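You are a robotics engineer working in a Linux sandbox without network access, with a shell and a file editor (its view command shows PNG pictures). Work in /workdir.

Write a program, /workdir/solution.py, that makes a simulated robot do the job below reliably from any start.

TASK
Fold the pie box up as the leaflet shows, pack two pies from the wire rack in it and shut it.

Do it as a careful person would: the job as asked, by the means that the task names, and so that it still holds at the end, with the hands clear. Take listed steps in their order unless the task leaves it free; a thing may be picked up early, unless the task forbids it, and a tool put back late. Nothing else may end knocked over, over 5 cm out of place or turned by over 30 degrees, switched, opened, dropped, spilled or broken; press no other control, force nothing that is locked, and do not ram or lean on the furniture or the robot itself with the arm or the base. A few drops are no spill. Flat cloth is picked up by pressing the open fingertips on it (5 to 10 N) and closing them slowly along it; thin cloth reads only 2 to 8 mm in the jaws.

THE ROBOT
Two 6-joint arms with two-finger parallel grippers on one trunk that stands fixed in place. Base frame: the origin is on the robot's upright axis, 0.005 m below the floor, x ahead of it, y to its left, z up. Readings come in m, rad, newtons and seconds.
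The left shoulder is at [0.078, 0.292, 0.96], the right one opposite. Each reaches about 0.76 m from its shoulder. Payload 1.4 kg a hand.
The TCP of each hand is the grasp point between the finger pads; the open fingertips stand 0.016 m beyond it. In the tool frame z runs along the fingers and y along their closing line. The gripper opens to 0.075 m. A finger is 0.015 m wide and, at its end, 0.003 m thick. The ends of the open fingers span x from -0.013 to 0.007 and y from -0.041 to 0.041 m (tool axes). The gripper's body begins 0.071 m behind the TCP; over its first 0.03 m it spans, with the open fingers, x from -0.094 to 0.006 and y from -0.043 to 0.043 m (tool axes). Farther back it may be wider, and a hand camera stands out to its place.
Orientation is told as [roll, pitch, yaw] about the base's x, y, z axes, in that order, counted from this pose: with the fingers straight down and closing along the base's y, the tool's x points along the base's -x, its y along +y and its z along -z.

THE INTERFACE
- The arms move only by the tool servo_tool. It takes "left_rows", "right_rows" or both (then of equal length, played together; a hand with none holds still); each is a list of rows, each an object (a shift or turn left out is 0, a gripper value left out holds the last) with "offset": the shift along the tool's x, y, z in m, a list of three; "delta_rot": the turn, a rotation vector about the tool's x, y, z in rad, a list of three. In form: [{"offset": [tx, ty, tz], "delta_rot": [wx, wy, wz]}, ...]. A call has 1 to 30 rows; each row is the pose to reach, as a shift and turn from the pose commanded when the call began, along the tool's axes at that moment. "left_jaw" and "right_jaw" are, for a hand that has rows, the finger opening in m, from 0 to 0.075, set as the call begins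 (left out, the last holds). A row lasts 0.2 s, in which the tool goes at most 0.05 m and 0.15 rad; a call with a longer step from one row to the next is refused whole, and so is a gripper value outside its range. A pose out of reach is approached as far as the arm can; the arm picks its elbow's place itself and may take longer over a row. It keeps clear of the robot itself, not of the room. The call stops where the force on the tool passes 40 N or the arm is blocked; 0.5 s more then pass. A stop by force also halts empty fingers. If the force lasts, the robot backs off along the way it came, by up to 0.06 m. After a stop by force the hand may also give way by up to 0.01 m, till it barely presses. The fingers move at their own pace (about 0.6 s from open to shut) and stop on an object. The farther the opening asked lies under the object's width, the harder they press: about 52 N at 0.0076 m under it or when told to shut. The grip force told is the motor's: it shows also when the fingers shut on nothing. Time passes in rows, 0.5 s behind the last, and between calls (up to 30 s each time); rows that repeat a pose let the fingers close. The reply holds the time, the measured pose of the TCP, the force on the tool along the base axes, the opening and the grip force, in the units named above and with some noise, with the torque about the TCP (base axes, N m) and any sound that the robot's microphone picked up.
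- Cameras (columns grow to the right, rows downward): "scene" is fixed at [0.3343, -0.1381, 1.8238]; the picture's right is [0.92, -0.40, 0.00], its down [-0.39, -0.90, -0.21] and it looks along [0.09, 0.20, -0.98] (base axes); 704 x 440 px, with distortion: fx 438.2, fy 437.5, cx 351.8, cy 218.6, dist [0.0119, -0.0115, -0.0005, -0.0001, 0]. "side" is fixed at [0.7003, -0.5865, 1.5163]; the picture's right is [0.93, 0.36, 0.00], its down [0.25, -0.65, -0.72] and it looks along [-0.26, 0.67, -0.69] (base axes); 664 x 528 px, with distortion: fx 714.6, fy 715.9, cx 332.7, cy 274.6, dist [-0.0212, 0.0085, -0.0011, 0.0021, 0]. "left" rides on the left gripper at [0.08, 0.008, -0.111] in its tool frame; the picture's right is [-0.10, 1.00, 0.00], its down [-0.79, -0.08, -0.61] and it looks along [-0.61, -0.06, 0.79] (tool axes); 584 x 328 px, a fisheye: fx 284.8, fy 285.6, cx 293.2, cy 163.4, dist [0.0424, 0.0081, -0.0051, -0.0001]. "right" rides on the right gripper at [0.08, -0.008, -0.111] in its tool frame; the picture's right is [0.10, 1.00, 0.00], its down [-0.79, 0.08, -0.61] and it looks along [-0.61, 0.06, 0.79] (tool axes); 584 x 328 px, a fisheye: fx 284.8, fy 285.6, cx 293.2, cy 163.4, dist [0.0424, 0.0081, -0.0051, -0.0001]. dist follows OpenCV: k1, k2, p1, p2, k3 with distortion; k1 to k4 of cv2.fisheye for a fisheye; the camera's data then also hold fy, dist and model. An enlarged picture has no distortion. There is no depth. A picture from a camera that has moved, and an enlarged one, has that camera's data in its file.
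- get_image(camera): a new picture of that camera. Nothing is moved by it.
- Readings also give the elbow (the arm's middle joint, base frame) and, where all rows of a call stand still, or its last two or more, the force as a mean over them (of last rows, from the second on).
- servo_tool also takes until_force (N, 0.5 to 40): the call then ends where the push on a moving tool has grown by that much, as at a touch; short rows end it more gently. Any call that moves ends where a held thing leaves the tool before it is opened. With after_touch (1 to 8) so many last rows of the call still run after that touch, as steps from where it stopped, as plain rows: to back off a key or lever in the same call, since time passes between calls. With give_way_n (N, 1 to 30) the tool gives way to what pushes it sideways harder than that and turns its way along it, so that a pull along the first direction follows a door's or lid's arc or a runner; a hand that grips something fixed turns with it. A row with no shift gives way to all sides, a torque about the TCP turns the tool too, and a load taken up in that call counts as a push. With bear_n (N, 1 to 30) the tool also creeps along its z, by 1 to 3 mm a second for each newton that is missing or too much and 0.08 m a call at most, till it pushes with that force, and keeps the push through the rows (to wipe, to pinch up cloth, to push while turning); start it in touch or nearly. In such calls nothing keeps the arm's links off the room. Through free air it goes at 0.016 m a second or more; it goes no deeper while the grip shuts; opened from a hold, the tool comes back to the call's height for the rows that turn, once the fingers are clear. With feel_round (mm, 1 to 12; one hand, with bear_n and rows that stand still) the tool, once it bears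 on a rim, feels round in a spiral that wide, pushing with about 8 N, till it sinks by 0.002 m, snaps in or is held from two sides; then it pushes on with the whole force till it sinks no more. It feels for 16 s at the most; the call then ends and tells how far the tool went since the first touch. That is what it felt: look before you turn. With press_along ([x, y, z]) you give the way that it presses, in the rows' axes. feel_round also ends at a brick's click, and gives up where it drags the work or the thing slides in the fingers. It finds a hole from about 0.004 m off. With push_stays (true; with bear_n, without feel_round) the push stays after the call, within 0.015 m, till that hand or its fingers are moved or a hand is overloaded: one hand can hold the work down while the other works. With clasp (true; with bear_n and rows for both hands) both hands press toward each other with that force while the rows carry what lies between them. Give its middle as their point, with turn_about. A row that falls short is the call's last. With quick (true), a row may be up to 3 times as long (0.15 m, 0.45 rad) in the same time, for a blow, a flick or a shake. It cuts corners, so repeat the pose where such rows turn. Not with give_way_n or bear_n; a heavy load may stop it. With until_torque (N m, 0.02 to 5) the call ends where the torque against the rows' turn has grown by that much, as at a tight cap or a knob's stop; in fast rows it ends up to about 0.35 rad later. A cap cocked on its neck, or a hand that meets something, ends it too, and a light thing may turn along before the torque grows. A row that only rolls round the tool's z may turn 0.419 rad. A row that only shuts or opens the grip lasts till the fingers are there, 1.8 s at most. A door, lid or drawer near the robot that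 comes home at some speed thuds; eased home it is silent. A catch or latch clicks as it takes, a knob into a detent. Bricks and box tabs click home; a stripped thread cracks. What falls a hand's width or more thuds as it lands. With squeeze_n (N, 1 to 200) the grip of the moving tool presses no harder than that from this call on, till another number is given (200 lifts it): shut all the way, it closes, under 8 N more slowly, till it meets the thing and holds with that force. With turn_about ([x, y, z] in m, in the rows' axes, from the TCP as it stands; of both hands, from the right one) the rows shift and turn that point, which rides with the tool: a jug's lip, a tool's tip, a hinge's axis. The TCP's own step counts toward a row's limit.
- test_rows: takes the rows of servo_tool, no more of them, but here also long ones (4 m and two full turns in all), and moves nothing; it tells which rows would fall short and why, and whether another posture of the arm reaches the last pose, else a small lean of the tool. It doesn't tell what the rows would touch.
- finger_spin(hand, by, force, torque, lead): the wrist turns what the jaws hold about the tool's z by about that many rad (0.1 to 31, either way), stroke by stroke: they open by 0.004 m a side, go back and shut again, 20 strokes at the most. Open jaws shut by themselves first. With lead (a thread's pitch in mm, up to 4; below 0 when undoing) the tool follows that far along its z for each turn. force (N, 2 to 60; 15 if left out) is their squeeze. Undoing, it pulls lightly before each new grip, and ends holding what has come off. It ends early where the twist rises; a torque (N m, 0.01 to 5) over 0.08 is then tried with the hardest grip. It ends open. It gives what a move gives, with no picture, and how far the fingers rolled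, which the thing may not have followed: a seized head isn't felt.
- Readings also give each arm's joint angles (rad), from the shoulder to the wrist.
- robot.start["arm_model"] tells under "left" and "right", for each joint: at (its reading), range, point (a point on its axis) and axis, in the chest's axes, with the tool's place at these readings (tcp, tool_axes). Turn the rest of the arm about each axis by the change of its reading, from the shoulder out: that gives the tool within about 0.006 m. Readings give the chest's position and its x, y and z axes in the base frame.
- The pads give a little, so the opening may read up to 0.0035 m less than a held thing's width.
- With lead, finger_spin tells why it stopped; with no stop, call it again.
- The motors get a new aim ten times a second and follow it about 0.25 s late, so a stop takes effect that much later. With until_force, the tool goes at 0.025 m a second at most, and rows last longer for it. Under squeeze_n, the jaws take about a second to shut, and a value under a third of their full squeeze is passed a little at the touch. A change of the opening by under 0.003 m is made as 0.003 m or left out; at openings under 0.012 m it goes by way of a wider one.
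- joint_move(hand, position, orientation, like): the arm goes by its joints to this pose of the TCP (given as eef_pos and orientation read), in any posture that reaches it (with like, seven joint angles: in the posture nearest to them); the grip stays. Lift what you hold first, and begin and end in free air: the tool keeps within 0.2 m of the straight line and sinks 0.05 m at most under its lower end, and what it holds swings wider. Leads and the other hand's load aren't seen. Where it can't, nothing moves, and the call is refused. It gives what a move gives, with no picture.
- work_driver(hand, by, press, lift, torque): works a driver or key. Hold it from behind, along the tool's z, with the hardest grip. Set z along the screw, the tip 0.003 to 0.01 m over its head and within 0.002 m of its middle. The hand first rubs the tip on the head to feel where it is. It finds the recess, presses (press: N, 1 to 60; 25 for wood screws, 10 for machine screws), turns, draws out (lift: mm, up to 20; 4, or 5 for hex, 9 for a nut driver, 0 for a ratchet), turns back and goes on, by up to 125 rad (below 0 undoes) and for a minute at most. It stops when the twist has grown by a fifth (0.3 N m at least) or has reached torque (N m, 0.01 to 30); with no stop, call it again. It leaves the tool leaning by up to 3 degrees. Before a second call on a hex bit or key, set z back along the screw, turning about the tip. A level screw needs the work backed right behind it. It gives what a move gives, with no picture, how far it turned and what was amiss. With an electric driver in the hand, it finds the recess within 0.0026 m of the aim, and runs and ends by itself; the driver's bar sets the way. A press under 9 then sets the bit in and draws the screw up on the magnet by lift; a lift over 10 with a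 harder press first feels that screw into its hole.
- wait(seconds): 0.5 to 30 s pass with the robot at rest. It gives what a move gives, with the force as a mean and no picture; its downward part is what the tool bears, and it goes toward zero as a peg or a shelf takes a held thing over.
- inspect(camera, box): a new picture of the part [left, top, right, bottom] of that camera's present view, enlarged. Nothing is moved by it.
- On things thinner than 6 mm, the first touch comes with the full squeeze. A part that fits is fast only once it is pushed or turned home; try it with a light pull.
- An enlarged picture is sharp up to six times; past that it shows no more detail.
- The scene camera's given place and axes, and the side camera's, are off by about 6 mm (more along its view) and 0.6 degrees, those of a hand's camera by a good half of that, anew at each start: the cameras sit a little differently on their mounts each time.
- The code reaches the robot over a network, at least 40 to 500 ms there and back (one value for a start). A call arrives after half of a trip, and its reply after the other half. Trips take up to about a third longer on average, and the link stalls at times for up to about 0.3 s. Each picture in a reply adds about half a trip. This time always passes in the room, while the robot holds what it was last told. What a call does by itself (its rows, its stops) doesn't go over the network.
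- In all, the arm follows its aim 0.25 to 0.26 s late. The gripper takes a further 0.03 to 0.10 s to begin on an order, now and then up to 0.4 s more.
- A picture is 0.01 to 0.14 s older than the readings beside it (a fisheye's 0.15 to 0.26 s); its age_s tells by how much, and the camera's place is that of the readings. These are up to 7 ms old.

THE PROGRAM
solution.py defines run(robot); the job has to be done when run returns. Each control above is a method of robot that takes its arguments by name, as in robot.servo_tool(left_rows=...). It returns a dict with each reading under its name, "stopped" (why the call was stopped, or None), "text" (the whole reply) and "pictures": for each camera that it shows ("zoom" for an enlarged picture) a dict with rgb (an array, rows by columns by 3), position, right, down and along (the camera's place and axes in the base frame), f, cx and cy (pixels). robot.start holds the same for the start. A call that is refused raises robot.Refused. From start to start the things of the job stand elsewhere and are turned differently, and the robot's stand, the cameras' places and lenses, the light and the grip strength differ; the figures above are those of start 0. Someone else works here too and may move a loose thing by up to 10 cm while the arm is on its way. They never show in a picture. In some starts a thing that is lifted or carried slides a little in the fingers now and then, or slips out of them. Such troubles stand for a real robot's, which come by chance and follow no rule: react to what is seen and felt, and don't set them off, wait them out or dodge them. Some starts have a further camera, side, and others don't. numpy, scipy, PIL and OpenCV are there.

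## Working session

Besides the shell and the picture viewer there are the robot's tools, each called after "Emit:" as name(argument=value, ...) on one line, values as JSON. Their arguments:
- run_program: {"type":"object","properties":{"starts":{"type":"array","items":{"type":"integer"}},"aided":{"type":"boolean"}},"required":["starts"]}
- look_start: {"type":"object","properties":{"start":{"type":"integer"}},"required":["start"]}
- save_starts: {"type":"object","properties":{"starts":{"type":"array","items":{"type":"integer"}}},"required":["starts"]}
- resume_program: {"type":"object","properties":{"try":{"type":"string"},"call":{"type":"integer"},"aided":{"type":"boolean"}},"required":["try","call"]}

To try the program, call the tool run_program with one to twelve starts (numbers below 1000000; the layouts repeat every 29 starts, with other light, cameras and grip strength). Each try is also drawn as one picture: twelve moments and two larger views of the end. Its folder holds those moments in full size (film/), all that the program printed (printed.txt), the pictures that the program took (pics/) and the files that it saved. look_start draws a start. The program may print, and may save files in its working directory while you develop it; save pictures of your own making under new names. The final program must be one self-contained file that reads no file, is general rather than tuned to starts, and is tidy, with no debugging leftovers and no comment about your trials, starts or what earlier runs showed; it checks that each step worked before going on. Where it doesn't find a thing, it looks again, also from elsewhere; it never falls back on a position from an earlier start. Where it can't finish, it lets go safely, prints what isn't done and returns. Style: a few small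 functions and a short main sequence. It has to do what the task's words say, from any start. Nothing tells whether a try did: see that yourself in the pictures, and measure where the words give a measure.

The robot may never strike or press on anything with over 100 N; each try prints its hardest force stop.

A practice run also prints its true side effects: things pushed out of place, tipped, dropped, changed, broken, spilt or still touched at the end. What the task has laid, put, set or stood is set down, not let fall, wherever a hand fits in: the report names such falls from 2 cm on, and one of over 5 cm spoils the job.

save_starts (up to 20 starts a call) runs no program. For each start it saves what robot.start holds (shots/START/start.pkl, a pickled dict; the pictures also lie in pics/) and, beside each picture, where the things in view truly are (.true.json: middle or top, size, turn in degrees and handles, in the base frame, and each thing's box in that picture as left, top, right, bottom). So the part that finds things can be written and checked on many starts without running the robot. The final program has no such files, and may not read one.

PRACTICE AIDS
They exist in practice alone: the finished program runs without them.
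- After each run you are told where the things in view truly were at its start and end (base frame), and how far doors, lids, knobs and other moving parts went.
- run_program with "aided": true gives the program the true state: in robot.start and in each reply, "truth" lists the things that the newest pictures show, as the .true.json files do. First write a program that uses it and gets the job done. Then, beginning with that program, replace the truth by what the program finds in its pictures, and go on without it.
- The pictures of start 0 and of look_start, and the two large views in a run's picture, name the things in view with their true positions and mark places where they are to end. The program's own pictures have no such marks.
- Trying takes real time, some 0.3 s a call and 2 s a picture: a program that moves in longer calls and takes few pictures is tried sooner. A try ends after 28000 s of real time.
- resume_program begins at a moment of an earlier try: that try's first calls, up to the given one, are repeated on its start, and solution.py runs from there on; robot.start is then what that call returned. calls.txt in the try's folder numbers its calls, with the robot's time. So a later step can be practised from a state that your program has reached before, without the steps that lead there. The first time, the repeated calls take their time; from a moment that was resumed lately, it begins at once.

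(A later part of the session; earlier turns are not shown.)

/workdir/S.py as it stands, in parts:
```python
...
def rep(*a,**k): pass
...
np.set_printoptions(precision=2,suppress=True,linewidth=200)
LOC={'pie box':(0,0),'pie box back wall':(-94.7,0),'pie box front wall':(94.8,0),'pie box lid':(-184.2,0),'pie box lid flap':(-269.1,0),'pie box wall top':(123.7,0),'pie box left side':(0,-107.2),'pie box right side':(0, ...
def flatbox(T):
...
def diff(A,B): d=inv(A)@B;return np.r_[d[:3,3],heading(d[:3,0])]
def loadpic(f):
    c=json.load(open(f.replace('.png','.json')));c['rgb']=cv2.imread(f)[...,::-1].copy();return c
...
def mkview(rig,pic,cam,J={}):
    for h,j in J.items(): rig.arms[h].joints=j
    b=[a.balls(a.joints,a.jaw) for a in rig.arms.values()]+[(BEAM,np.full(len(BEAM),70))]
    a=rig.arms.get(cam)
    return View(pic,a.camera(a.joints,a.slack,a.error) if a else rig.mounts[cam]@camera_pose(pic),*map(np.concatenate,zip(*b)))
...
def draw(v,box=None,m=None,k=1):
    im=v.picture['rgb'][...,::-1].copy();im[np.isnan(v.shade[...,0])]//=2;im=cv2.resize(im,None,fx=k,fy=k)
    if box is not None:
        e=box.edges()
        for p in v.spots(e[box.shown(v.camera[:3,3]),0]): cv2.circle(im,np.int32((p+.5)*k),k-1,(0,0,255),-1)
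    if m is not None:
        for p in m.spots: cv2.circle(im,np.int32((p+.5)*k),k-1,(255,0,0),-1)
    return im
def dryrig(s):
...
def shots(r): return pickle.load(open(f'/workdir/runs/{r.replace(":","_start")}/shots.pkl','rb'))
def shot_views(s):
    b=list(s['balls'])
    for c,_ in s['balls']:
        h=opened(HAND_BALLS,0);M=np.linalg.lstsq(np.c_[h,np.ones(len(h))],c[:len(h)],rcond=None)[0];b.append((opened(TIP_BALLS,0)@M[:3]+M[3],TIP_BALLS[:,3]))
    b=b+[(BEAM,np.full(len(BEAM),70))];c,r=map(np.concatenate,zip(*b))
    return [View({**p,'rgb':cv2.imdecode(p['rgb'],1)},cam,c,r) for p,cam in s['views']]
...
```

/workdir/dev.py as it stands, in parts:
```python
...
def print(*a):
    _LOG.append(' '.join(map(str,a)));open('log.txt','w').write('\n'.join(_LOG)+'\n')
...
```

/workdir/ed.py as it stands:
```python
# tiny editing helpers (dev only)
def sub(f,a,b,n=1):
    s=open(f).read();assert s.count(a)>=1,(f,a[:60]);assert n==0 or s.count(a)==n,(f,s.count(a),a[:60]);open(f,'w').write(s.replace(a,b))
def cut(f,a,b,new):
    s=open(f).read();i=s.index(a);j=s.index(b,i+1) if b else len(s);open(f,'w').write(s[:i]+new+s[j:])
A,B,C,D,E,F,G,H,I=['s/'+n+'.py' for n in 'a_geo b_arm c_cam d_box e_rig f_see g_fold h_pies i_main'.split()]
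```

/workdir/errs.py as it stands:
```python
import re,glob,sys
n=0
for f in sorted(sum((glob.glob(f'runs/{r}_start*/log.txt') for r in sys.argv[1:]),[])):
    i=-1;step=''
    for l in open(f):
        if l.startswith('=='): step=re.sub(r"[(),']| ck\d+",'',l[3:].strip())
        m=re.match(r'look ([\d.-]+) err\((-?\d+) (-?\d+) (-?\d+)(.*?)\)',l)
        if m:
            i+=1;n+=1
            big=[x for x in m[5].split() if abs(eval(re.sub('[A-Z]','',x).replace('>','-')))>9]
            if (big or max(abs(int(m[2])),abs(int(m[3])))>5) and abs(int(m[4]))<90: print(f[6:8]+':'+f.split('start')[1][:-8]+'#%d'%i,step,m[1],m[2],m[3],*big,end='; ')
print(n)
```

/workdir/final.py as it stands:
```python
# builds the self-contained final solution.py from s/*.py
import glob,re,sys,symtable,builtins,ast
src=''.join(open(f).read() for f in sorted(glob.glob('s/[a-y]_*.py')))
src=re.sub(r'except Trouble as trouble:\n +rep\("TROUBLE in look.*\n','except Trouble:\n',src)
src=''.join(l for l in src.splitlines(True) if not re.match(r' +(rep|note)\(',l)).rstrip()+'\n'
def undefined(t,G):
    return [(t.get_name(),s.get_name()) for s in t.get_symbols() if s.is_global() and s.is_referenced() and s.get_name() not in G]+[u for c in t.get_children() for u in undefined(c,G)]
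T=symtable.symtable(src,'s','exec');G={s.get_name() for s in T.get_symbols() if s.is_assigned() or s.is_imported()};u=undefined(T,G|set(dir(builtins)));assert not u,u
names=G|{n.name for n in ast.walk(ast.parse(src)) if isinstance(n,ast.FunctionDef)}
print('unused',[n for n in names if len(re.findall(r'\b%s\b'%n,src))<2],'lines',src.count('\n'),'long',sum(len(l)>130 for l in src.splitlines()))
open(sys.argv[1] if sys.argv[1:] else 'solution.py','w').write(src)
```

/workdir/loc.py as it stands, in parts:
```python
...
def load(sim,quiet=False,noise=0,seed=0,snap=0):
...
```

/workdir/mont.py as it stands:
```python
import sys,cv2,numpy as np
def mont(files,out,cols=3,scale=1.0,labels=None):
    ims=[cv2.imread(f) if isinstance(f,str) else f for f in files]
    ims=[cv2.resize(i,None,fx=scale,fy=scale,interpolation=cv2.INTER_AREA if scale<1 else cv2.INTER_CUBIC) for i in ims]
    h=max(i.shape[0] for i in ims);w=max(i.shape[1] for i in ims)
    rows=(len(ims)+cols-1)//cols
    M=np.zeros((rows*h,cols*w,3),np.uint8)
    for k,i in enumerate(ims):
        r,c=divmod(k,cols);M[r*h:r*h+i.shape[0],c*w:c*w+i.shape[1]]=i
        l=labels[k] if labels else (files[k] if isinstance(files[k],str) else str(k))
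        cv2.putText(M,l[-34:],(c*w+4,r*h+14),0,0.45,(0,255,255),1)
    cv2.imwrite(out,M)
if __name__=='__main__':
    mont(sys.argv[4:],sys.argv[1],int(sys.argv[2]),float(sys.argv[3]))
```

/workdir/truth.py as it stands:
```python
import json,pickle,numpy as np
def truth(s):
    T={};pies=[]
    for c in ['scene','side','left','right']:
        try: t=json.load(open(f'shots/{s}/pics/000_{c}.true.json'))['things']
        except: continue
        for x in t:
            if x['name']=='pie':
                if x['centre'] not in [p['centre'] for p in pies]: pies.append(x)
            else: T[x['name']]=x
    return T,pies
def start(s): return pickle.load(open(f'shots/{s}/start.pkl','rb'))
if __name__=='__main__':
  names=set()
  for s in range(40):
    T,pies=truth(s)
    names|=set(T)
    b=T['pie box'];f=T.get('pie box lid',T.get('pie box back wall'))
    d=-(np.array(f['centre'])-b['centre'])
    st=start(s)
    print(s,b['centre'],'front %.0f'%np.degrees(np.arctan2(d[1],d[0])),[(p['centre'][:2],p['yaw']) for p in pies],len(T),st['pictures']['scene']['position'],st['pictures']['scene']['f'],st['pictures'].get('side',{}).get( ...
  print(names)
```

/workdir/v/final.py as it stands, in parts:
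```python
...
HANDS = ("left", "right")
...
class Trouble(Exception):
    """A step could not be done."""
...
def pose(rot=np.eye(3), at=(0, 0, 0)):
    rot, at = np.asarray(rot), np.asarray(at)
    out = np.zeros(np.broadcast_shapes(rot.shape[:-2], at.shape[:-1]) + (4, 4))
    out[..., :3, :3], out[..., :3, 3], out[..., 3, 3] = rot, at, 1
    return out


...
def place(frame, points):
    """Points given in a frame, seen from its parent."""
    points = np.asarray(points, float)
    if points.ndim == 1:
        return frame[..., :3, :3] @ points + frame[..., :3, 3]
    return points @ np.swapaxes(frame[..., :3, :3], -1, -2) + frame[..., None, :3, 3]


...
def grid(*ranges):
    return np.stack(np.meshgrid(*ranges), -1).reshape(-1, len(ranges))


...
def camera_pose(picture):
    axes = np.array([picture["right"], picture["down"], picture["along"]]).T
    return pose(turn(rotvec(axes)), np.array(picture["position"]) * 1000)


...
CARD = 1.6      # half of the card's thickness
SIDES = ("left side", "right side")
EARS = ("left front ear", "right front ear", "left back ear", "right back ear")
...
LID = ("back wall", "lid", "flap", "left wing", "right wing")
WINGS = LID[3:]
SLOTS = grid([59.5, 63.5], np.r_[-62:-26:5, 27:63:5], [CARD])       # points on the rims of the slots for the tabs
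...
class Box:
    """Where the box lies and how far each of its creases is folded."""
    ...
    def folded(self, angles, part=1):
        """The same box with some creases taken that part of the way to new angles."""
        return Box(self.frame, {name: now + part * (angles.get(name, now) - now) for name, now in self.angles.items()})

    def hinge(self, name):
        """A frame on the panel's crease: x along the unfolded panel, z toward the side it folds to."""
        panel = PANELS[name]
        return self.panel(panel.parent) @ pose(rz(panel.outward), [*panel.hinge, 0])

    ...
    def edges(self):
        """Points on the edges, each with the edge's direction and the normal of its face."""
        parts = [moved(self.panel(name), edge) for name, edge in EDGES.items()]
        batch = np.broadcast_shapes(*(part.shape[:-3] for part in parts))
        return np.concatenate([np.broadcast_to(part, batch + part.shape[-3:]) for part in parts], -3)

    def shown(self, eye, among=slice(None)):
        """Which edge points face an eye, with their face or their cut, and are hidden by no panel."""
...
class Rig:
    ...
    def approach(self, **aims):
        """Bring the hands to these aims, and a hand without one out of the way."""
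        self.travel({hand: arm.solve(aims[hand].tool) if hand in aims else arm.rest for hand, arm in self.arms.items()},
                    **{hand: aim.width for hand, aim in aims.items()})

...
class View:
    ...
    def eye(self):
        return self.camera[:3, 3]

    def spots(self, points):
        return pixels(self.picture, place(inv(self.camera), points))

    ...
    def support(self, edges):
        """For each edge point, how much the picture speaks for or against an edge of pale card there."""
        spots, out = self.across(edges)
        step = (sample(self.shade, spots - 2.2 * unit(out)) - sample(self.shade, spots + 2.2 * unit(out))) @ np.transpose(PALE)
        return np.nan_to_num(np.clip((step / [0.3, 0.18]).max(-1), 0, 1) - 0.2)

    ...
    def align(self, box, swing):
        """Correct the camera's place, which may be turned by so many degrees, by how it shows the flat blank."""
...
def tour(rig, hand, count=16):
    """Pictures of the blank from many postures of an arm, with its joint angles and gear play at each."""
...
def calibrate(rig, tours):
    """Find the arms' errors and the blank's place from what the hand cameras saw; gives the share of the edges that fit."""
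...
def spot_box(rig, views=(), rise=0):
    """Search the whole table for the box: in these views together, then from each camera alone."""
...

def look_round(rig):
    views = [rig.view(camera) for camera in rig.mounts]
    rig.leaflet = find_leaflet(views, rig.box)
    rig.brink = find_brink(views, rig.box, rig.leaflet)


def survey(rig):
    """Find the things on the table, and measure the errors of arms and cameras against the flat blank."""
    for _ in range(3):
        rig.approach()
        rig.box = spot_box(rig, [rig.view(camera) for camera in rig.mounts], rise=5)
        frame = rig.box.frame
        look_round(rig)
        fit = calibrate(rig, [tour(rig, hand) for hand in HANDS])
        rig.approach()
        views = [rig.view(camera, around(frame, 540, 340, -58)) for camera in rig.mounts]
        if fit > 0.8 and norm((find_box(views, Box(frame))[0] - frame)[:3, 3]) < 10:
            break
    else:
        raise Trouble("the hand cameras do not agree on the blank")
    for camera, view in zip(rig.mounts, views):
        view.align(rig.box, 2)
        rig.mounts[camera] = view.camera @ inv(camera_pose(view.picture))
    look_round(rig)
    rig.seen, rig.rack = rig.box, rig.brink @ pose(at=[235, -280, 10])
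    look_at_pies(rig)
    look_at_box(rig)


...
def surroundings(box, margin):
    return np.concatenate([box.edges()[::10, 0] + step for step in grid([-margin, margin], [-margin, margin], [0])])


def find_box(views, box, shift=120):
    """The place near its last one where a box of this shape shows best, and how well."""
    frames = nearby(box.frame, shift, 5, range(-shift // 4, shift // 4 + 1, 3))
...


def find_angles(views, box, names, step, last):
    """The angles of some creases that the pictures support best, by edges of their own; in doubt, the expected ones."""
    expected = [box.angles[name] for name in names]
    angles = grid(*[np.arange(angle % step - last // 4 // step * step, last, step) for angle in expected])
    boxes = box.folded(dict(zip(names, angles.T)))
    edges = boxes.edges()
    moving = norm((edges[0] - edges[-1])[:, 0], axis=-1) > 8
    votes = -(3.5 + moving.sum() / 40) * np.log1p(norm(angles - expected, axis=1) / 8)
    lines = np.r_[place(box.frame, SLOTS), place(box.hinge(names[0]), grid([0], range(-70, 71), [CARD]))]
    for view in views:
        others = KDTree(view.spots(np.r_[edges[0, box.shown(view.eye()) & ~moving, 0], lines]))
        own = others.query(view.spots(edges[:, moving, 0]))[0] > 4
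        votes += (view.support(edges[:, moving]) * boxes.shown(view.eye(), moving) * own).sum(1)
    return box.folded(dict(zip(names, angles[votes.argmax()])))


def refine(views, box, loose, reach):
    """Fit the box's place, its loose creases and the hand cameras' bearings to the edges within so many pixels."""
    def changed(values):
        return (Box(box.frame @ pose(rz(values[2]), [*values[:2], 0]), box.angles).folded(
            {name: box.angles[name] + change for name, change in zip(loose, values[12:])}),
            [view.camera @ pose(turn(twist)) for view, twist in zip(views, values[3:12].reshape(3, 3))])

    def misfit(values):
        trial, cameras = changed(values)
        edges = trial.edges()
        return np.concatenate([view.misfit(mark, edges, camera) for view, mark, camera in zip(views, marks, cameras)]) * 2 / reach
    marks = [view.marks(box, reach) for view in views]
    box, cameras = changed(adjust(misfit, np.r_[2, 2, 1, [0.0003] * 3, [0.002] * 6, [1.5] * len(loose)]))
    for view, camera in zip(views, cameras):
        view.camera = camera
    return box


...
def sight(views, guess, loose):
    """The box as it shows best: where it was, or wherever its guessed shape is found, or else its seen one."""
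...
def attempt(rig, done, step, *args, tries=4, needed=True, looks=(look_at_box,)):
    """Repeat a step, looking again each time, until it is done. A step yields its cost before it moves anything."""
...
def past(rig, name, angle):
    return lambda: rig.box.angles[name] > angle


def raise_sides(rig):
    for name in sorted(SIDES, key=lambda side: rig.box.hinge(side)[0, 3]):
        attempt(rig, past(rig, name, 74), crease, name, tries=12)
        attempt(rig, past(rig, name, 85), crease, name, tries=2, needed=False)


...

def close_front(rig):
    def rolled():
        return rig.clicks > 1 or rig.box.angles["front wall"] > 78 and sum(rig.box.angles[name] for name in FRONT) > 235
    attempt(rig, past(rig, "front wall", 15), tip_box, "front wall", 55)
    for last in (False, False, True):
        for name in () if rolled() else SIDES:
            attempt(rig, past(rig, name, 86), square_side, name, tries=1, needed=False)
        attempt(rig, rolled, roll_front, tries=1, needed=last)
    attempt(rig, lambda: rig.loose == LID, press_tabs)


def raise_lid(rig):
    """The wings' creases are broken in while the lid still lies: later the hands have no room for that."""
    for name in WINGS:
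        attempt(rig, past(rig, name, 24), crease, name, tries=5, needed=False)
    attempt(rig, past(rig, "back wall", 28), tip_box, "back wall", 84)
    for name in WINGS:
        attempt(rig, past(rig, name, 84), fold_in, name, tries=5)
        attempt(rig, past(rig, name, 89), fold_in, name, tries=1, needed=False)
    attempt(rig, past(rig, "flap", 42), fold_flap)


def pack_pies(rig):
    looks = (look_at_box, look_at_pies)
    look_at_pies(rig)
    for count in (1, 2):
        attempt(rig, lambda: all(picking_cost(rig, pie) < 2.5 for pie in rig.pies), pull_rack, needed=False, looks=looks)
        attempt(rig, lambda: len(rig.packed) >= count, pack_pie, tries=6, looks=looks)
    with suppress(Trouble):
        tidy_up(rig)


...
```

```bash
cd /workdir && free -m; cat /sys/fs/cgroup/memory.max /sys/fs/cgroup/memory.events 2>/dev/null | tr '\n' ' '; dmesg 2>/dev/null | grep -i -m4 'killed\|oom' | cut -c1-200; ps aux --sort=-rss | head -7 | cut -c1-130; tail -32 runs/085_start160/log.txt | cut -c1-170
```

```text
               total        used        free      shared  buff/cache   available
Mem:            3984         790        2912          13         537        3194
Swap:              0           0           0
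USER       PID %CPU %MEM    VSZ   RSS TTY      STAT START   TIME COMMAND
led c881 [-32 1 5] 11/3 | |e[3 0 2] w2 P[0 0 -1]
look 0.53 err(-1 1 0) c889 [4 -3 0] 0/0 |
plan 1.44 [l, 1.33, 135, 34, 8, 60, 1, 0.0, r, 0.11, 0, 0, -45, 18, 15]
ready c897 [1 -1 0] 0/0 | |e[-2 1 -1] w34 P[0 0 0]
turned c901 [1 -1 0] 0/0 |LID-3 RW134 |e[-1 1 2] w2 P[2 2 -2]
look 0.53 err(-1 1 0) c911 [1 -1 0] 0/0 |LID-0 RW76
== fold_in ('right wing',) ck912
way 1.5 [435  70 -61]
plan 0.00 [r, 0.0, left side, 0, 15, 1]
led c919 [38 10 5] 12/4 | |e[-4 -1 0] w2 P[0 0 0]
look 0.51 err(-1 1 0) c927 [-6 -3 0] 1/0 |
plan 2.39 [l, 2.28, 156, 34, 8, 75, 1, 0.0, r, 0.09, 30, 0, 90, -18, 0]
ready c936 [1 -1 0] 0/0 | |e[-1 1 1] w34 P[0 0 0]
turned c940 [0 -1 0] 0/0 |RW154 FL-13 |e[-2 -1 -2] w2 P[0 0 1]
look 0.52 err(-1 1 0 RW90>83) c950 [1 -1 0] 0/0 |BW24 RW90 FL-1
== fold_in ('right wing',) ck951
way 0.5 [460  70 -61]
plan 0.00 [r, 0.0, left side, 0, 15, 1]
led c958 [16 17 5] 0/3 | |e[-2 -5 2] w2 P[0 0 -1]
look 0.52 err(-1 1 0 RW90>84) c966 [-3 -7 0] 1/0 |
plan 0.86 [l, 0.76, 156, 34, 8, 75, 1, 0.0, r, 0.08, 30, 0, 90, -18, 0]
ready c975 [1 -1 0] 0/0 | |e[-1 2 1] w34 P[1 0 -1]
turned c979 [0 -1 0] -0/0 |RW154 FL-14 |e[-2 1 -1] w2 P[0 0 0]
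look 0.51 err(-1 1 0 RW90>83) c989 [1 -1 0] -0/0 |RW90 FL-1
== fold_in ('right wing',) ck990
way -0.4 None
plan 1.08 [l, 0.98, 156, 34, 8, 75, 1, 0.0, r, 0.08, 30, 0, 90, -18, 0]
ready c999 [1 -1 0] -0/0 | |e[-1 0 1] w34 P[0 0 0]
turned c1003 [0 -1 0] -0/0 |RW154 FL-14 |e[-2 1 -1] w2 P[0 0 1]
look 0.51 err(0 1 0 RW90>83) c1013 [0 -1 0] 0/0 |RW90 FL-1
EXC Trouble('it did not stay as it should') [('run', 1859), ('main', 1865), ('raise_lid', 1721), ('attempt', 1686)]
END [('196 -60 26', 0), ('255 5 26', 0)] LS90 RS89 LF90 RF90 LB90 FW89 WT90 IW89 BW24 LID-0 LW90 RB90 RW90 FL-1
```

```bash
cd /workdir && pkill -f trk.py; pkill -f dry.py; cat > x.py <<'E'
from S import *
import resource
d='runs/085_start158/pics/';fs=sorted(glob.glob(d+'*.png'),key=lambda f:int(f.split('/')[-1].split('_')[0]));fs=[f for f in fs if 'left' not in f and 'right' not in f];print([f[22:] for f in fs[:9]])
rig=dryrig(13);J={h:a.rest for h,a in rig.arms.items()}
V=[mkview(rig,loadpic(f),'scene',J) for f in fs[2:4]];Z=[mkview(rig,loadpic(f),'scene',J) for f in fs if 'zoom' in f][:2]
T=rig.box.frame;rig.box=Box(pose(at=[0,0,735]));mem=lambda:resource.getrusage(0).ru_maxrss//1000
print(mem());b=spot_box(rig,V,5);print(diff(T,b.frame),mem())
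for W in Z,Z[:1],Z[1:]: f,q=find_box(W,b);print(diff(b.frame,f),q,mem())
f,q=find_box(Z,b)
cv2.imwrite('v/p.jpg',np.hstack([cv2.resize(i:=draw(v,x,k=2),(int(i.shape[1]*300/i.shape[0]),300),interpolation=cv2.INTER_AREA) for v in Z for x in (b,Box(f))]))
s=shots('085:160')[-1];V=shot_views(s);g=Box(**s['guess']);find_angles(V,g,LID[:2],3,96);print(mem())
E
python3 x.py
```

```text
['/000_scene.png', '/000_side.png', '/004_scene.png', '/005_side.png', '/006_scene.png', '/007_side.png', '/168_zoom.png', '/169_zoom.png', '/172_scene.png']
167
[10.95 -4.02 16.08 -0.04] 217
[-25.83   0.11   0.    -0.24] 0.6116196273475565 217
[-25.91   1.34   0.    -0.08] 0.967741935483871 217
[ 1.21 -2.22  0.   -0.24] 0.8525131697295815 217
462
```

View /workdir/v/p.jpg

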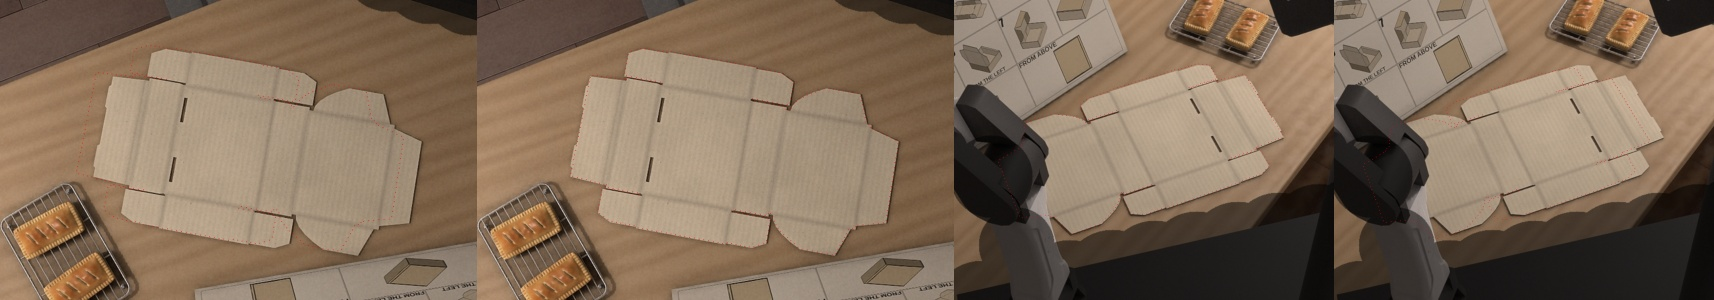

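```bash
cd /workdir && cat > prof.py <<'E'
from S import *
from multiprocessing import Pool
def one(r):
    O=[];last={}
    for i,s in enumerate(shots(r)):
        T,A=s['true'];g=Box(**s['guess'])
        if s['tilt']>3 or norm(diff(T,g.frame)[:2])>60: continue
        names=[n for n in SIDES+EARS+WINGS+('flap',) if (abs(A[n]-last.get(n,0))>4 and A[n]>5 or A[n]>20 and i%6==0) and not (g.angles['wall top']>70 and n in SIDES+EARS) and A['lid']<70];last=A
        if not names: continue
        V=shot_views(s);box=Box(T,A);box=Box(find_box(V[:1],box,0)[0],A)
        for name in names:
            R=np.arange(g.angles[name]%1.5-36,140,1.5);boxes=box.folded({name:R});edges=boxes.edges();moving=norm((edges[0]-edges[-1])[:,0],axis=-1)>8;P=[]
            for v in V:
                sp=v.spots(edges[:,moving,0])
                own=KDTree(v.spots(np.r_[edges[0,box.shown(v.eye())&~moving,0],place(box.frame,SLOTS)])).query(sp)[0]>4
                far=KDTree(v.spots(place(box.hinge(name),grid([0],range(-70,71),[CARD])))).query(sp)[0]>4
                q=v.support(edges[:,moving])*boxes.shown(v.eye(),moving)*own;P.append([(q*far).sum(1),(q*~far).sum(1)])
            O.append((r,i,name,A[name],g.angles[name],moving.sum(),R,np.array(P)))
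    return O
R=[f[5:-10].replace('_start',':') for r in('079','082','085') for f in sorted(glob.glob(f'runs/{r}_start*/shots.pkl'))]
pickle.dump(sum(Pool(2).map(one,R,1),[]),open('v/prof.pkl','wb'))
E
time timeout 570 python3 prof.py; cat > y.py <<'E'
import pickle,numpy as np
O=pickle.load(open('v/prof.pkl','rb'));print(len(O))
def ev(w,over,show=0):
    E=[]
    for r,i,n,a,g,m,R,P in O:
        v=P[:,0].sum(0)+w*P[:,1].sum(0)-(3.5+m/40)*(np.log1p(abs(R-g)/8)+over*np.clip((R-g-6)/8,0,1.5));e=R[v.argmax()]-a;E.append(e)
        if show and abs(e)>6.5 and a>20: print('%s#%d %s %.0f g%.0f>%.0f'%(r[1:],i,n,a,g,a+e),end='; ')
    E=abs(np.array(E));print(w,over,[(int((E>t).sum())) for t in(3,5,7,10,15)])
for w in 0,.5,.75,1:
    for over in 0,1: ev(w,over)
ev(.5,1,1)
E
python3 y.py
```

```text
1200
0 0 [223, 51, 11, 0, 0]
0 1 [221, 48, 5, 0, 0]
0.5 0 [216, 51, 10, 0, 0]
0.5 1 [215, 49, 6, 0, 0]
0.75 0 [211, 51, 10, 0, 0]
0.75 1 [211, 50, 7, 0, 0]
1 0 [215, 56, 15, 3, 1]
1 1 [213, 53, 9, 1, 0]
82:120#2 left side 26 g43>19; 82:122#18 right front ear 92 g95>98; 82:125#42 right wing 90 g90>82; 82:142#2 left side 26 g33>19; 85:160#35 right wing 90 g89>82; 85:160#36 right wing 90 g83>80; 85:171#18 right front ear 92 g94>99; 0.5 1 [215, 49, 6, 0, 0]
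real	1m19.352s
user	2m33.515s
sys	0m0.818s
```

```bash
cd /workdir && cat >> y.py <<'E'
for r,i,n,a,g,m,R,P in O:
    if (r,i,n) in(('085:160',35,'right wing'),('082:142',33,'right wing')):
        k=(R>76)&(R<106);print(r,R[k].round().astype(int));print(P[:,:,k].reshape(6,-1).round().astype(int))
E
python3 y.py | tail -14; cat > x.py <<'E'
from S import *
s=shots('085:160')[35];T,A=s['true'];g=Box(**s['guess']);V=shot_views(s);f=sight(V,g,LID);I=[]
for v in V:
    c=v.spots(place(f.box.hinge('right wing'),[0,0,20]));k=2 if v is V[0] else 5;d=cv2.copyMakeBorder(draw(v,f.box,k=k),200,200,200,200,0);x,y=np.int32(c*k)+200;I.append(d[y-180:y+180,x-200:x+200])
cv2.imwrite('v/p.jpg',np.hstack(I))
E
python3 x.py
```

```text
[[ 4 12 15 14  7  1  0  0 -1 -3 -3 -3 -2 -1  1  1  2  0  0  0]
 [ 1  1  1  1  2  2  1  1  2  2  2  2  2  3  3  7 13 22 23  7]
 [ 0  0  0  0  0  0  0  0  0  1  1  1  1  1  1  0  0  0  0  0]
 [ 0  0  0  0  0  0  0  0  0  0  0  0  0  0  0  0  0  0  0  0]
 [-1 -1 -1 -1 -1 -1 -1 -2  0  3  1  0 -1 -2 -3 -3 -3 -3 -2 -2]
 [ 0  1  1  1  1  1  1  1  1  1  1  1  1  1  1  1  1  1  1  2]]
085:160 [ 77  79  80  82  83  85  86  88  89  91  92  94  95  97  98 100 101 103
 104 106]
[[ 4  6  9 10  7  0  0  0  0  2  5  1 -1 -2 -2 -2 -3 -3 -4 -4]
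 [ 1  1  2  7  5  1 -2  0  0  1  0  0  0  0  0  0  0  0  0  0]
 [-1 -1  0  0  0  0  1  1  3  3  3  3  3  2  2  0  0 -1 -1 -1]
 [ 0  0  0  0  0  1  1  1  1  1  1  1  1  2  2  2  1  1  1  1]
 [15 16 15 15 15 15 15 15 14 13 11  9  6  3  1  0  0 -1  0  0]
 [ 1  1  1  1  1  1  1  1  1  1  1  1  1  1  1  1  1  1  1  1]]
```

View /workdir/v/p.jpg

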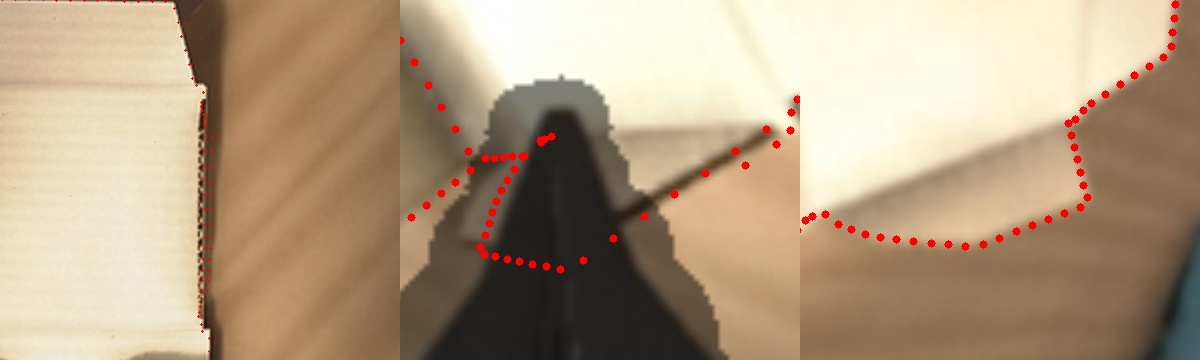

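```bash
cd /workdir && python3 - <<'E'
from ed import *
cut(F,'def find_angles','def refine','''def find_angles(views, box, names, step, last):
    """The angles of some creases that the pictures support best; in doubt, the expected ones or less.

    An edge counts for nothing where it would show on another edge, and for half on its own crease.
    """
    expected = [box.angles[name] for name in names]
    angles = grid(*[np.arange(angle % step - last // 4 // step * step, last, step) for angle in expected])
    ends = box.folded(dict(zip(names, angles[[0, -1]].T))).edges()[:, :, 0]
    moving = norm(ends[0] - ends[1], axis=-1) > 8
    crease = place(box.hinge(names[0]), grid([0], range(-70, 71), [CARD]))

    def winner(batch):
        boxes, more = box.folded(dict(zip(names, batch.T))), batch - expected
        edges = boxes.edges()[:, moving]
        votes = -(3.5 + moving.sum() / 40) * (np.log1p(norm(more, axis=1) / 8) + np.clip((more.sum(1) - 6) / 8, 0, 1))
        for view in views:
            still = np.r_[ends[0, box.shown(view.eye()) & ~moving], place(box.frame, SLOTS)]
            own, apart = (KDTree(view.spots(others)).query(view.spots(edges[:, :, 0]), distance_upper_bound=5)[0] > 4
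                          for others in (still, crease))
            votes += (view.support(edges) * boxes.shown(view.eye(), moving) * own * (1 + apart) / 2).sum(1)
        return votes.max(), *batch[votes.argmax()]
    count = len(angles) // 240 + 1
    return box.folded(dict(zip(names, max(winner(angles[first::count]) for first in range(count))[1:])))


''')
cut(F,'def survey(rig):','    look_round(rig)\n    rep("brink','''def blank_in_scene(rig, blank):
    return find_box([rig.view("scene", surroundings(blank, 50))], blank)[0][:3, 3]


def survey(rig):
    """Find the things on the table, and measure the errors of arms and cameras against the flat blank."""
    for _ in range(3):
        rig.approach()
        blank = rig.box = spot_box(rig, [rig.view(camera) for camera in rig.mounts], rise=5)
        before = blank_in_scene(rig, blank)
        look_round(rig)
        fit = calibrate(rig, [tour(rig, hand) for hand in HANDS])
        rig.approach()
        rep("calibrated %.2f %s" % (fit, (rig.box.frame - blank.frame)[:3, 3]), plain=True)
        if fit > 0.8 and norm(blank_in_scene(rig, blank) - before) < 6:
            break
    else:
        raise Trouble("the hand cameras do not agree on the blank")
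    for camera in rig.mounts:
        view = rig.view(camera, surroundings(rig.box, 55))
        view.align(rig.box, 2.6)
        rig.mounts[camera] = view.camera @ inv(camera_pose(view.picture))
''')
cut(I,'def raise_sides','def close_front','''def fold_past(rig, name, least, wanted, step, *args, tries=5):
    """Fold a panel until it is seen to stay past the least angle, then a few times more if it is short of the wanted one."""
    attempt(rig, past(rig, name, least), step, *args, tries=tries)
    attempt(rig, past(rig, name, wanted), step, *args, tries=3, needed=False)


def raise_sides(rig):
    for name in sorted(SIDES, key=lambda side: rig.box.hinge(side)[0, 3]):
        fold_past(rig, name, 74, 85, crease, name, tries=12)


def fold_ears(rig):
    for wanted, name in product((85, 76), EARS):
        fold_past(rig, name, 70, wanted, fold_in, name)


''')
cut(I,'    attempt(rig, past(rig, "back wall", 28)','def pack_pies','''    fold_past(rig, "back wall", 20, 28, tip_box, "back wall", 84)
    for name in WINGS:
        fold_past(rig, name, 70, 87, fold_in, name)
    fold_past(rig, "flap", 35, 45, fold_flap)


''')
E
grep -h '^spot\|^calibrated' runs/08[25]*/log.txt | awk '/^spot/{s=$2} /^calib/{printf "%s/%s ",s,$2}'; echo; grep -h 'TROUBLE\|NOTE.*stop' runs/085*/log.txt | cut -c1-220; python3 errs.py 085; python3 trk.py '084:120#[0]' '082:120#[44]' '079:24#[13,19]' '082:118#[11]' '082:142#[33]' '085:160#[35]' '082:119#[23]'; for s in 145 146 152 153 155 157 159 162 171; do grep '^==' runs/085_start$s/log.txt | awk '{print $2}' | uniq -c | awk '{printf "%s%s ",substr($2,1,6),$1}'; grep END runs/085_start$s/log.txt | grep -o 'LID[0-9]*'; done
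```

```text
0.76/0.94 0.56/0.96 0.38/0.96 0.46/0.94 0.61/0.96 0.63/0.97 0.70/0.96 0.42/0.96 0.37/0.95 0.45/0.96 0.76/0.92 0.39/0.94 0.49/0.96 0.68/0.95 0.51/0.93 0.44/0.97 0.52/0.97 0.76/0.96 0.71/0.96 0.36/0.96 0.36/0.97 0.36/0.97 0.42/0.97 0.50/0.96 0.72/0.97 0.59/0.97 
NOTE c732 ['stopped in row 7 (left hand): the held thing left the tool; the commanded pose is now the measured one']
NOTE c1006 ['stopped in row 17 (right hand): the held thing left the tool; the commanded pose is now the measured one']
TROUBLE stopped in row 17 (right hand): the held thing left the tool; the commanded pose is now the measured one c1006 [0 1 0] 0/0 | |e[0 0 0] w0 P[0 0 0] |e[1 1 0] w27 P[0 0 0]
NOTE c736 ['stopped in row 6 (left hand): the held thing left the tool; the commanded pose is now the measured one']
NOTE c209 ['stopped in row 5 (left hand): the held thing left the tool; the commanded pose is now the measured one']
NOTE c318 ['stopped in row 1 (left hand): the held thing left the tool; the commanded pose is now the measured one']
NOTE c386 ['stopped in row 6 (left hand): the held thing left the tool; the commanded pose is now the measured one']
NOTE c784 ['stopped in row 7 (left hand): the held thing left the tool; the commanded pose is now the measured one']
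NOTE c210 ['stopped in row 5 (right hand): the held thing left the tool; the commanded pose is now the measured one']
NOTE c233 ['stopped in row 5 (right hand): the held thing left the tool; the commanded pose is now the measured one']
NOTE c376 ['stopped in row 1 (left hand): the held thing left the tool; the commanded pose is now the measured one']
NOTE c767 ['stopped in row 6 (left hand): the held thing left the tool; the commanded pose is now the measured one']
NOTE c828 ['stopped in row 7 (left hand): the held thing left the tool; the commanded pose is now the measured one']
NOTE c316 ['stopped in row 1 (left hand): the held thing left the tool; the commanded pose is now the measured one']
NOTE c430 ['stopped in row 5 (left hand): the held thing left the tool; the commanded pose is now the measured one']
NOTE c772 ['stopped in row 6 (left hand): the held thing left the tool; the commanded pose is now the measured one']
NOTE c813 ['stopped in row 7 (left hand): the held thing left the tool; the commanded pose is now the measured one']
NOTE c202 ['stopped in row 5 (left hand): the held thing left the tool; the commanded pose is now the measured one']
NOTE c356 ['stopped in row 7 (left hand): the held thing left the tool; the commanded pose is now the measured one']
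NOTE c223 ['stopped in row 5 (left hand): the held thing left the tool; the commanded pose is now the measured one']
NOTE c252 ['stopped in row 6 (left hand): the held thing left the tool; the commanded pose is now the measured one']
NOTE c760 ['stopped in row 7 (left hand): the held thing left the tool; the commanded pose is now the measured one']
NOTE c207 ['stopped in row 5 (left hand): the held thing left the tool; the commanded pose is now the measured one']
NOTE c230 ['stopped in row 5 (left hand): the held thing left the tool; the commanded pose is now the measured one']
NOTE c421 ['stopped in row 12 (left hand): the force on the tool passed its limit at 40 N (the readings are from after the stop); the commanded pose is now the measured one']
TROUBLE stopped in row 12 (left hand): the force on the tool passed its limit at 40 N (the readings are from after the stop); the commanded pose is now the measured one c421 [0 1 1] 0/0 |RS112 |e[-1 0 0] w12 P[0 0 0] |e[
NOTE c738 ['stopped in row 6 (left hand): the held thing left the tool; the commanded pose is now the measured one']
NOTE c779 ['stopped in row 5 (left hand): the held thing left the tool; the commanded pose is now the measured one']
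NOTE c735 ['stopped in row 5 (left hand): the held thing left the tool; the commanded pose is now the measured one']
NOTE c426 ['stopped in row 1 (left hand): the held thing left the tool; the commanded pose is now the measured one']
NOTE c799 ['stopped in row 6 (left hand): the held thing left the tool; the commanded pose is now the measured one']
85:145#20 roll_front  0.58 0 0 WT81>67 IW98>118; 85:145#40 shut_lid  0.41 -1 0 FL85>71; 85:146#39 shut_lid  0.49 -2 1 FL85>71; 85:152#42 shut_lid  0.52 -1 0 FL84>71; 85:153#23 roll_front  0.62 0 0 WT81>66 IW98>117; 85:153#31 tip_box back wall 84 0.42 -4 1 BW19>-9 LID-3>28; 85:153#43 shut_lid  0.48 0 1 FL85>71; 85:155#21 roll_front  0.55 0 2 IW98>112; 85:155#41 shut_lid  0.48 -2 1 FL84>71; 85:157#20 roll_front  0.62 -1 2 WT80>67 IW99>122; 85:157#28 tip_box back wall 84 0.57 -2 -1 LID-0>-10; 85:157#38 shut_lid  0.55 -2 2 FL85>69; 85:159#13 crease right side 0.59 0 1 RF-13>-3; 85:159#39 shut_lid  0.49 -2 1 FL84>70; 85:160#22 roll_front  0.58 -1 1 WT82>69; 85:162#38 shut_lid  0.53 -1 0 FL84>65; 85:171#23 roll_front  0.55 -1 0 WT80>69; 85:171#48 shut_lid  0.41 -1 0 FL84>70; 447
084:120#0 0.48 e1 LW90>85 t29
082:120#44 0.48 e2 LW90>85 t24
079:24#19 0.54 e0 FW52>62 WT57>2 IW47>98 t6
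082:118#11 0.53 e0  t6
082:142#33 0.50 e1  t9
085:160#35 0.52 e1 RW90>83 t9
082:119#23 0.54 e1 LF90>1 t11
crease11 fold_i5 tip_bo1 square1 roll_f1 press_1 crease4 tip_bo1 fold_i4 fold_f1 pack_p3 shut_l1 LID95
crease10 fold_i5 tip_bo1 square1 roll_f1 press_1 crease5 tip_bo2 fold_i4 fold_f1 pack_p2 shut_l1 LID94
crease13 fold_i5 tip_bo1 square1 roll_f1 press_1 crease5 tip_bo1 fold_i4 fold_f1 pull_r1 pack_p2 return1 shut_l1 LID95
crease15 fold_i5 tip_bo1 roll_f1 press_1 crease5 tip_bo2 fold_i4 fold_f1 pack_p2 shut_l1 LID95
crease12 fold_i6 tip_bo1 square2 roll_f1 press_1 crease5 tip_bo1 fold_i5 fold_f1 pack_p2 shut_l1 LID95
crease13 fold_i5 tip_bo1 roll_f1 press_1 crease5 tip_bo1 fold_i4 fold_f1 pack_p2 shut_l1 LID95
crease11 fold_i5 tip_bo1 roll_f1 press_1 crease5 tip_bo1 fold_i4 fold_f1 pack_p2 shut_l1 LID95
crease11 fold_i5 tip_bo3 square1 roll_f1 press_1 crease4 tip_bo1 fold_i4 fold_f1 pack_p2 shut_l1 LID95
crease12 fold_i6 tip_bo1 square1 roll_f1 press_1 crease4 tip_bo2 fold_i4 fold_f1 pull_r1 pack_p2 return1 shut_l1 LID95
```

```bash
cd /workdir && python3 final.py v/final.py; awk 'length>120' v/final.py | wc -l; python3 -m pyflakes v/final.py 2>&1 | head -3; python3 -m black --version 2>&1 | head -1; grep -n '.\{131,\}' s/*.py | grep -v ' rep(' | cut -c3-; sed -n 43,141p s/b_arm.py
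```

```text
unused ['run'] lines 1755 long 15
70
python3.13: No module named pyflakes
python3.13: No module named black
e_rig.py:230:        card = [(np.array([inward for inward, _ in each]), each[0][1]) for each in zip(*(box.solids(touching) for box in boxes or [self.box]))]
f_see.py:30:        self.shade = np.dstack([shade, cv2.dilate(cv2.morphologyEx(shade[..., 2] - shade[..., 0], cv2.MORPH_TOPHAT, brush), brush)])
f_see.py:84:        self.camera = self.camera @ turns[self.contrast(moved(self.camera @ inv(self.camera @ turns) @ box.frame, box.outline()[::3]), PALE, 6).argmax()]
f_see.py:87:            self.camera = self.camera @ nudge(adjust(lambda twist: self.misfit(marks, edges, self.camera @ nudge(twist)) * 3 / reach,
f_see.py:99:        frames = pose(turn(steps[:, :1] * [0, 0, 1 / norm(edges[:, 0], axis=1).max()]) @ frame[:3, :3], frame[:3, 3] + steps[:, 1:])
f_see.py:119:    lines = (pose(rz(angle) @ leaflet[:3, :3], box.frame[:3, 3]) @ pose(at=grid(range(-280, -70, 4), [0], [0])) for angle in range(-16, 17))
f_see.py:222:        found.append(search(views, outline, BRIGHT if standing_sides(rig.box) else PALE, nearby(middle, 348, 12, range(0, 360, 4)), 9, rise))
g_fold.py:127:    return fingers(box.hinge(name), (radius * cos(angle), along, radius * sin(angle)), angle + askew - 90, width, side * flip, flip)
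g_fold.py:226:        return [drawn_back(ready, 45), ready] + [pinch(state, name, grip) for state in states((start + askew, 0), (end, 1), count)]
g_fold.py:356:    swing = list(zip(np.linspace(box.angles["back wall"] - 6, 91, 7), [sag] * 7, np.multiply([115, 115, 107, 92, 74, 62, 62], sag < 25)))
g_fold.py:357:    swing += [(91, sag, radius) for radius in (20, 40) if sag >= 25] + [(91, lid, 62) for lid in np.arange(56, min(sag + 6, 55), -8)[::-1]]
g_fold.py:362:        aims.append(fingers(hinge, upper, max(heading(span), -25 - 0.55 * wall, -62), min(norm(span), np.clip(2 * wall - 90, 0, 74)), *way, -1))
g_fold.py:375:            + [fingers(hinge, spot("lid", 88, lid), roll, 40, *way, -1) for lid, roll in ((81, -5), (81, 2), (85, 2), (90, 2), (95, 2))])
h_pies.py:28:    costs = [max(picking_cost(rig, pose(at=shift - 15 * unit(shift)) @ pie) for pie in rig.pies) + norm(shift) / 300 for shift in shifts]
i_main.py:29:    spots = spots[(gaps.min(0) >= min(gaps[0, 0], 5) - 3) & (np.minimum(gaps[-1], room(rig, paths[-1], outline, lying, solids)) > 12)]
        self.tool = pose(turn(rotvec(np.array(model["tool_axes"]).T)), (model["tcp"] + chest) * 1000)
        self.lens = inv(self.tool) @ camera_pose(start["pictures"][hand])
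        self.error = ERROR_MEAN.copy()
        self.joints = self.zero.copy()      # as read
        self.goal = self.zero.copy()        # as wanted
        self.order = self.zero.copy()       # as told to the motors
        self.load = np.zeros(6)             # part of the order that makes the tool push
        self.slack = np.zeros(6)            # side of the gear play, -1 to 1
        self.jaw = start[hand + "_grip_width"] * 1000
        tool, pts, axes = self.chain(SQUARE)
        wrist = np.r_[pts[5, :2], pts[4, 2]]
        self.wrist = place(inv(tool), wrist)
        self.foot = np.r_[pts[0, :2], pts[1, 2]]
        self.lengths = norm(np.diff([self.foot, *pts[1:4], wrist], axis=0), axis=1)
        self.crook = np.arcsin(unit(pts[3] - pts[2])[2])
        self.signs = np.sign([axes[0, 2], axes[4, 0], axes[5, 2]])
        aside = pose(rz(55 if hand == "left" else -40), self.foot)
        self.rest = self.inverse(aside @ pose(DOWN, [260, 0, 10]))

    def chain(self, joints, error=None):
        """Tool pose, joint points and joint axes."""
        frame = pose()
        if error is not None:
            frame = pose(at=self.foot) @ nudge(error[:6]) @ pose(at=-self.foot)
        spins = turn(self.axes * (joints - self.zero)[..., None])
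        points, axes = [], []
        for i in range(6):
            if error is not None and i:
                frame = frame @ pose(at=error[15 + 3 * i:18 + 3 * i])
            spin = spins[..., i, :, :]
            frame = frame @ pose(spin, self.points[i] - spin @ self.points[i])
            points.append(place(frame, self.points[i]))
            axes.append(frame[..., :3, :3] @ self.axes[i])
        return frame @ self.tool, np.stack(points, -2), np.stack(axes, -2)

    def weight(self, joints):
        """Torque of the arm's own weight about each joint."""
        tool, points, axes = self.chain(joints)
        ends = np.concatenate([points, tool[..., None, :3, 3]], -2)
        middles = (ends[..., 1:-1, :] + ends[..., 2:, :]) / 2
        carried = np.triu(np.ones((6, 5)), -1) * LINK_MASS
        moments = carried @ middles - carried.sum(1)[:, None] * points
        return (np.cross(moments, [0, 0, -9.81e-3]) * axes).sum(-1)

    def strain(self, joints, force, point):
        """How far the motors must be led for this point of the tool to push with this force."""
        tool, points, axes = self.chain(joints)
        levers = place(tool, point[..., None, :]) - points
        return (axes * np.cross(levers, force)).sum(-1) / 1000 / STIFFNESS

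    def burden(self, point, most):
        """How far the joints are bent now, but no farther than by that force on this point of the tool."""
        bend = self.load + self.goal - self.joints
        force = np.linalg.lstsq(self.strain(self.joints, np.eye(3)[:, None], point).T, bend, rcond=None)[0]
        return bend * most / max(norm(force), most)

    def true(self, joints, slack=0.0, error=None):
        error = self.error if error is None else error
        return self.chain(joints + error[6:12] + error[12:18] * self.weight(joints) - PLAY * slack, error)[0]

    def now(self):
        return self.true(self.joints, self.slack)

    def camera(self, joints, slack, error):
        return self.true(joints, slack, error) @ self.lens @ nudge(error[-6:])

    def inverse(self, tool):
        """Joint angles that the motors would tell for these tool poses."""
        side, upper, fore, drop = self.lengths
        wrist = place(tool, self.wrist) - self.foot
        yaw = np.arctan2(wrist[..., 1], wrist[..., 0])
        rot = rz(-np.degrees(yaw)) @ tool[..., :3, :3] @ DOWN
        pitch = np.arctan2(rot[..., 0, 2], rot[..., 2, 2])
        roll = -np.arcsin(np.clip(rot[..., 1, 2], -1, 1))
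        spin = np.arctan2(rot[..., 1, 0], rot[..., 1, 1])
        out = norm(wrist[..., :2], axis=-1) - side + drop * np.sin(pitch)
        up = wrist[..., 2] + drop * np.cos(pitch)
        stretch = (out ** 2 + up ** 2 - upper ** 2 - fore ** 2) / (2 * upper * fore)
        bend = np.arccos(np.clip(stretch, -1, 1)) - np.maximum(stretch - 1, 0)
        lean = np.arctan2(out, up) - np.arctan2(fore * np.sin(bend), upper + fore * np.cos(bend))
        elbow = bend + self.crook
        return np.stack([self.signs[0] * yaw, lean, elbow, pitch + np.pi - lean - elbow,
                         np.pi / 2 + self.signs[1] * roll, self.signs[2] * spin], -1)

    def solve(self, tool):
        """Joint readings at which the tool truly has these poses."""
        ideal = self.inverse(tool)
        joints = ideal - self.error[6:12]
        for _ in range(3):
            joints[..., 2] = np.maximum(joints[..., 2], self.crook + 0.15)
            zeroed = self.chain(joints + self.error[6:12])[0]
            joints = self.inverse(tool @ inv(self.true(joints)) @ zeroed) - self.error[6:12]
        return joints

    def leeway(self, joints):
        """Least distance of the joints from their ends and from a straight elbow, rad."""
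        ends = np.minimum(joints - self.limits[0], self.limits[1] - joints).min(-1)
        return np.minimum(ends, (joints[..., 2] - self.crook - 0.2) / 2)
```

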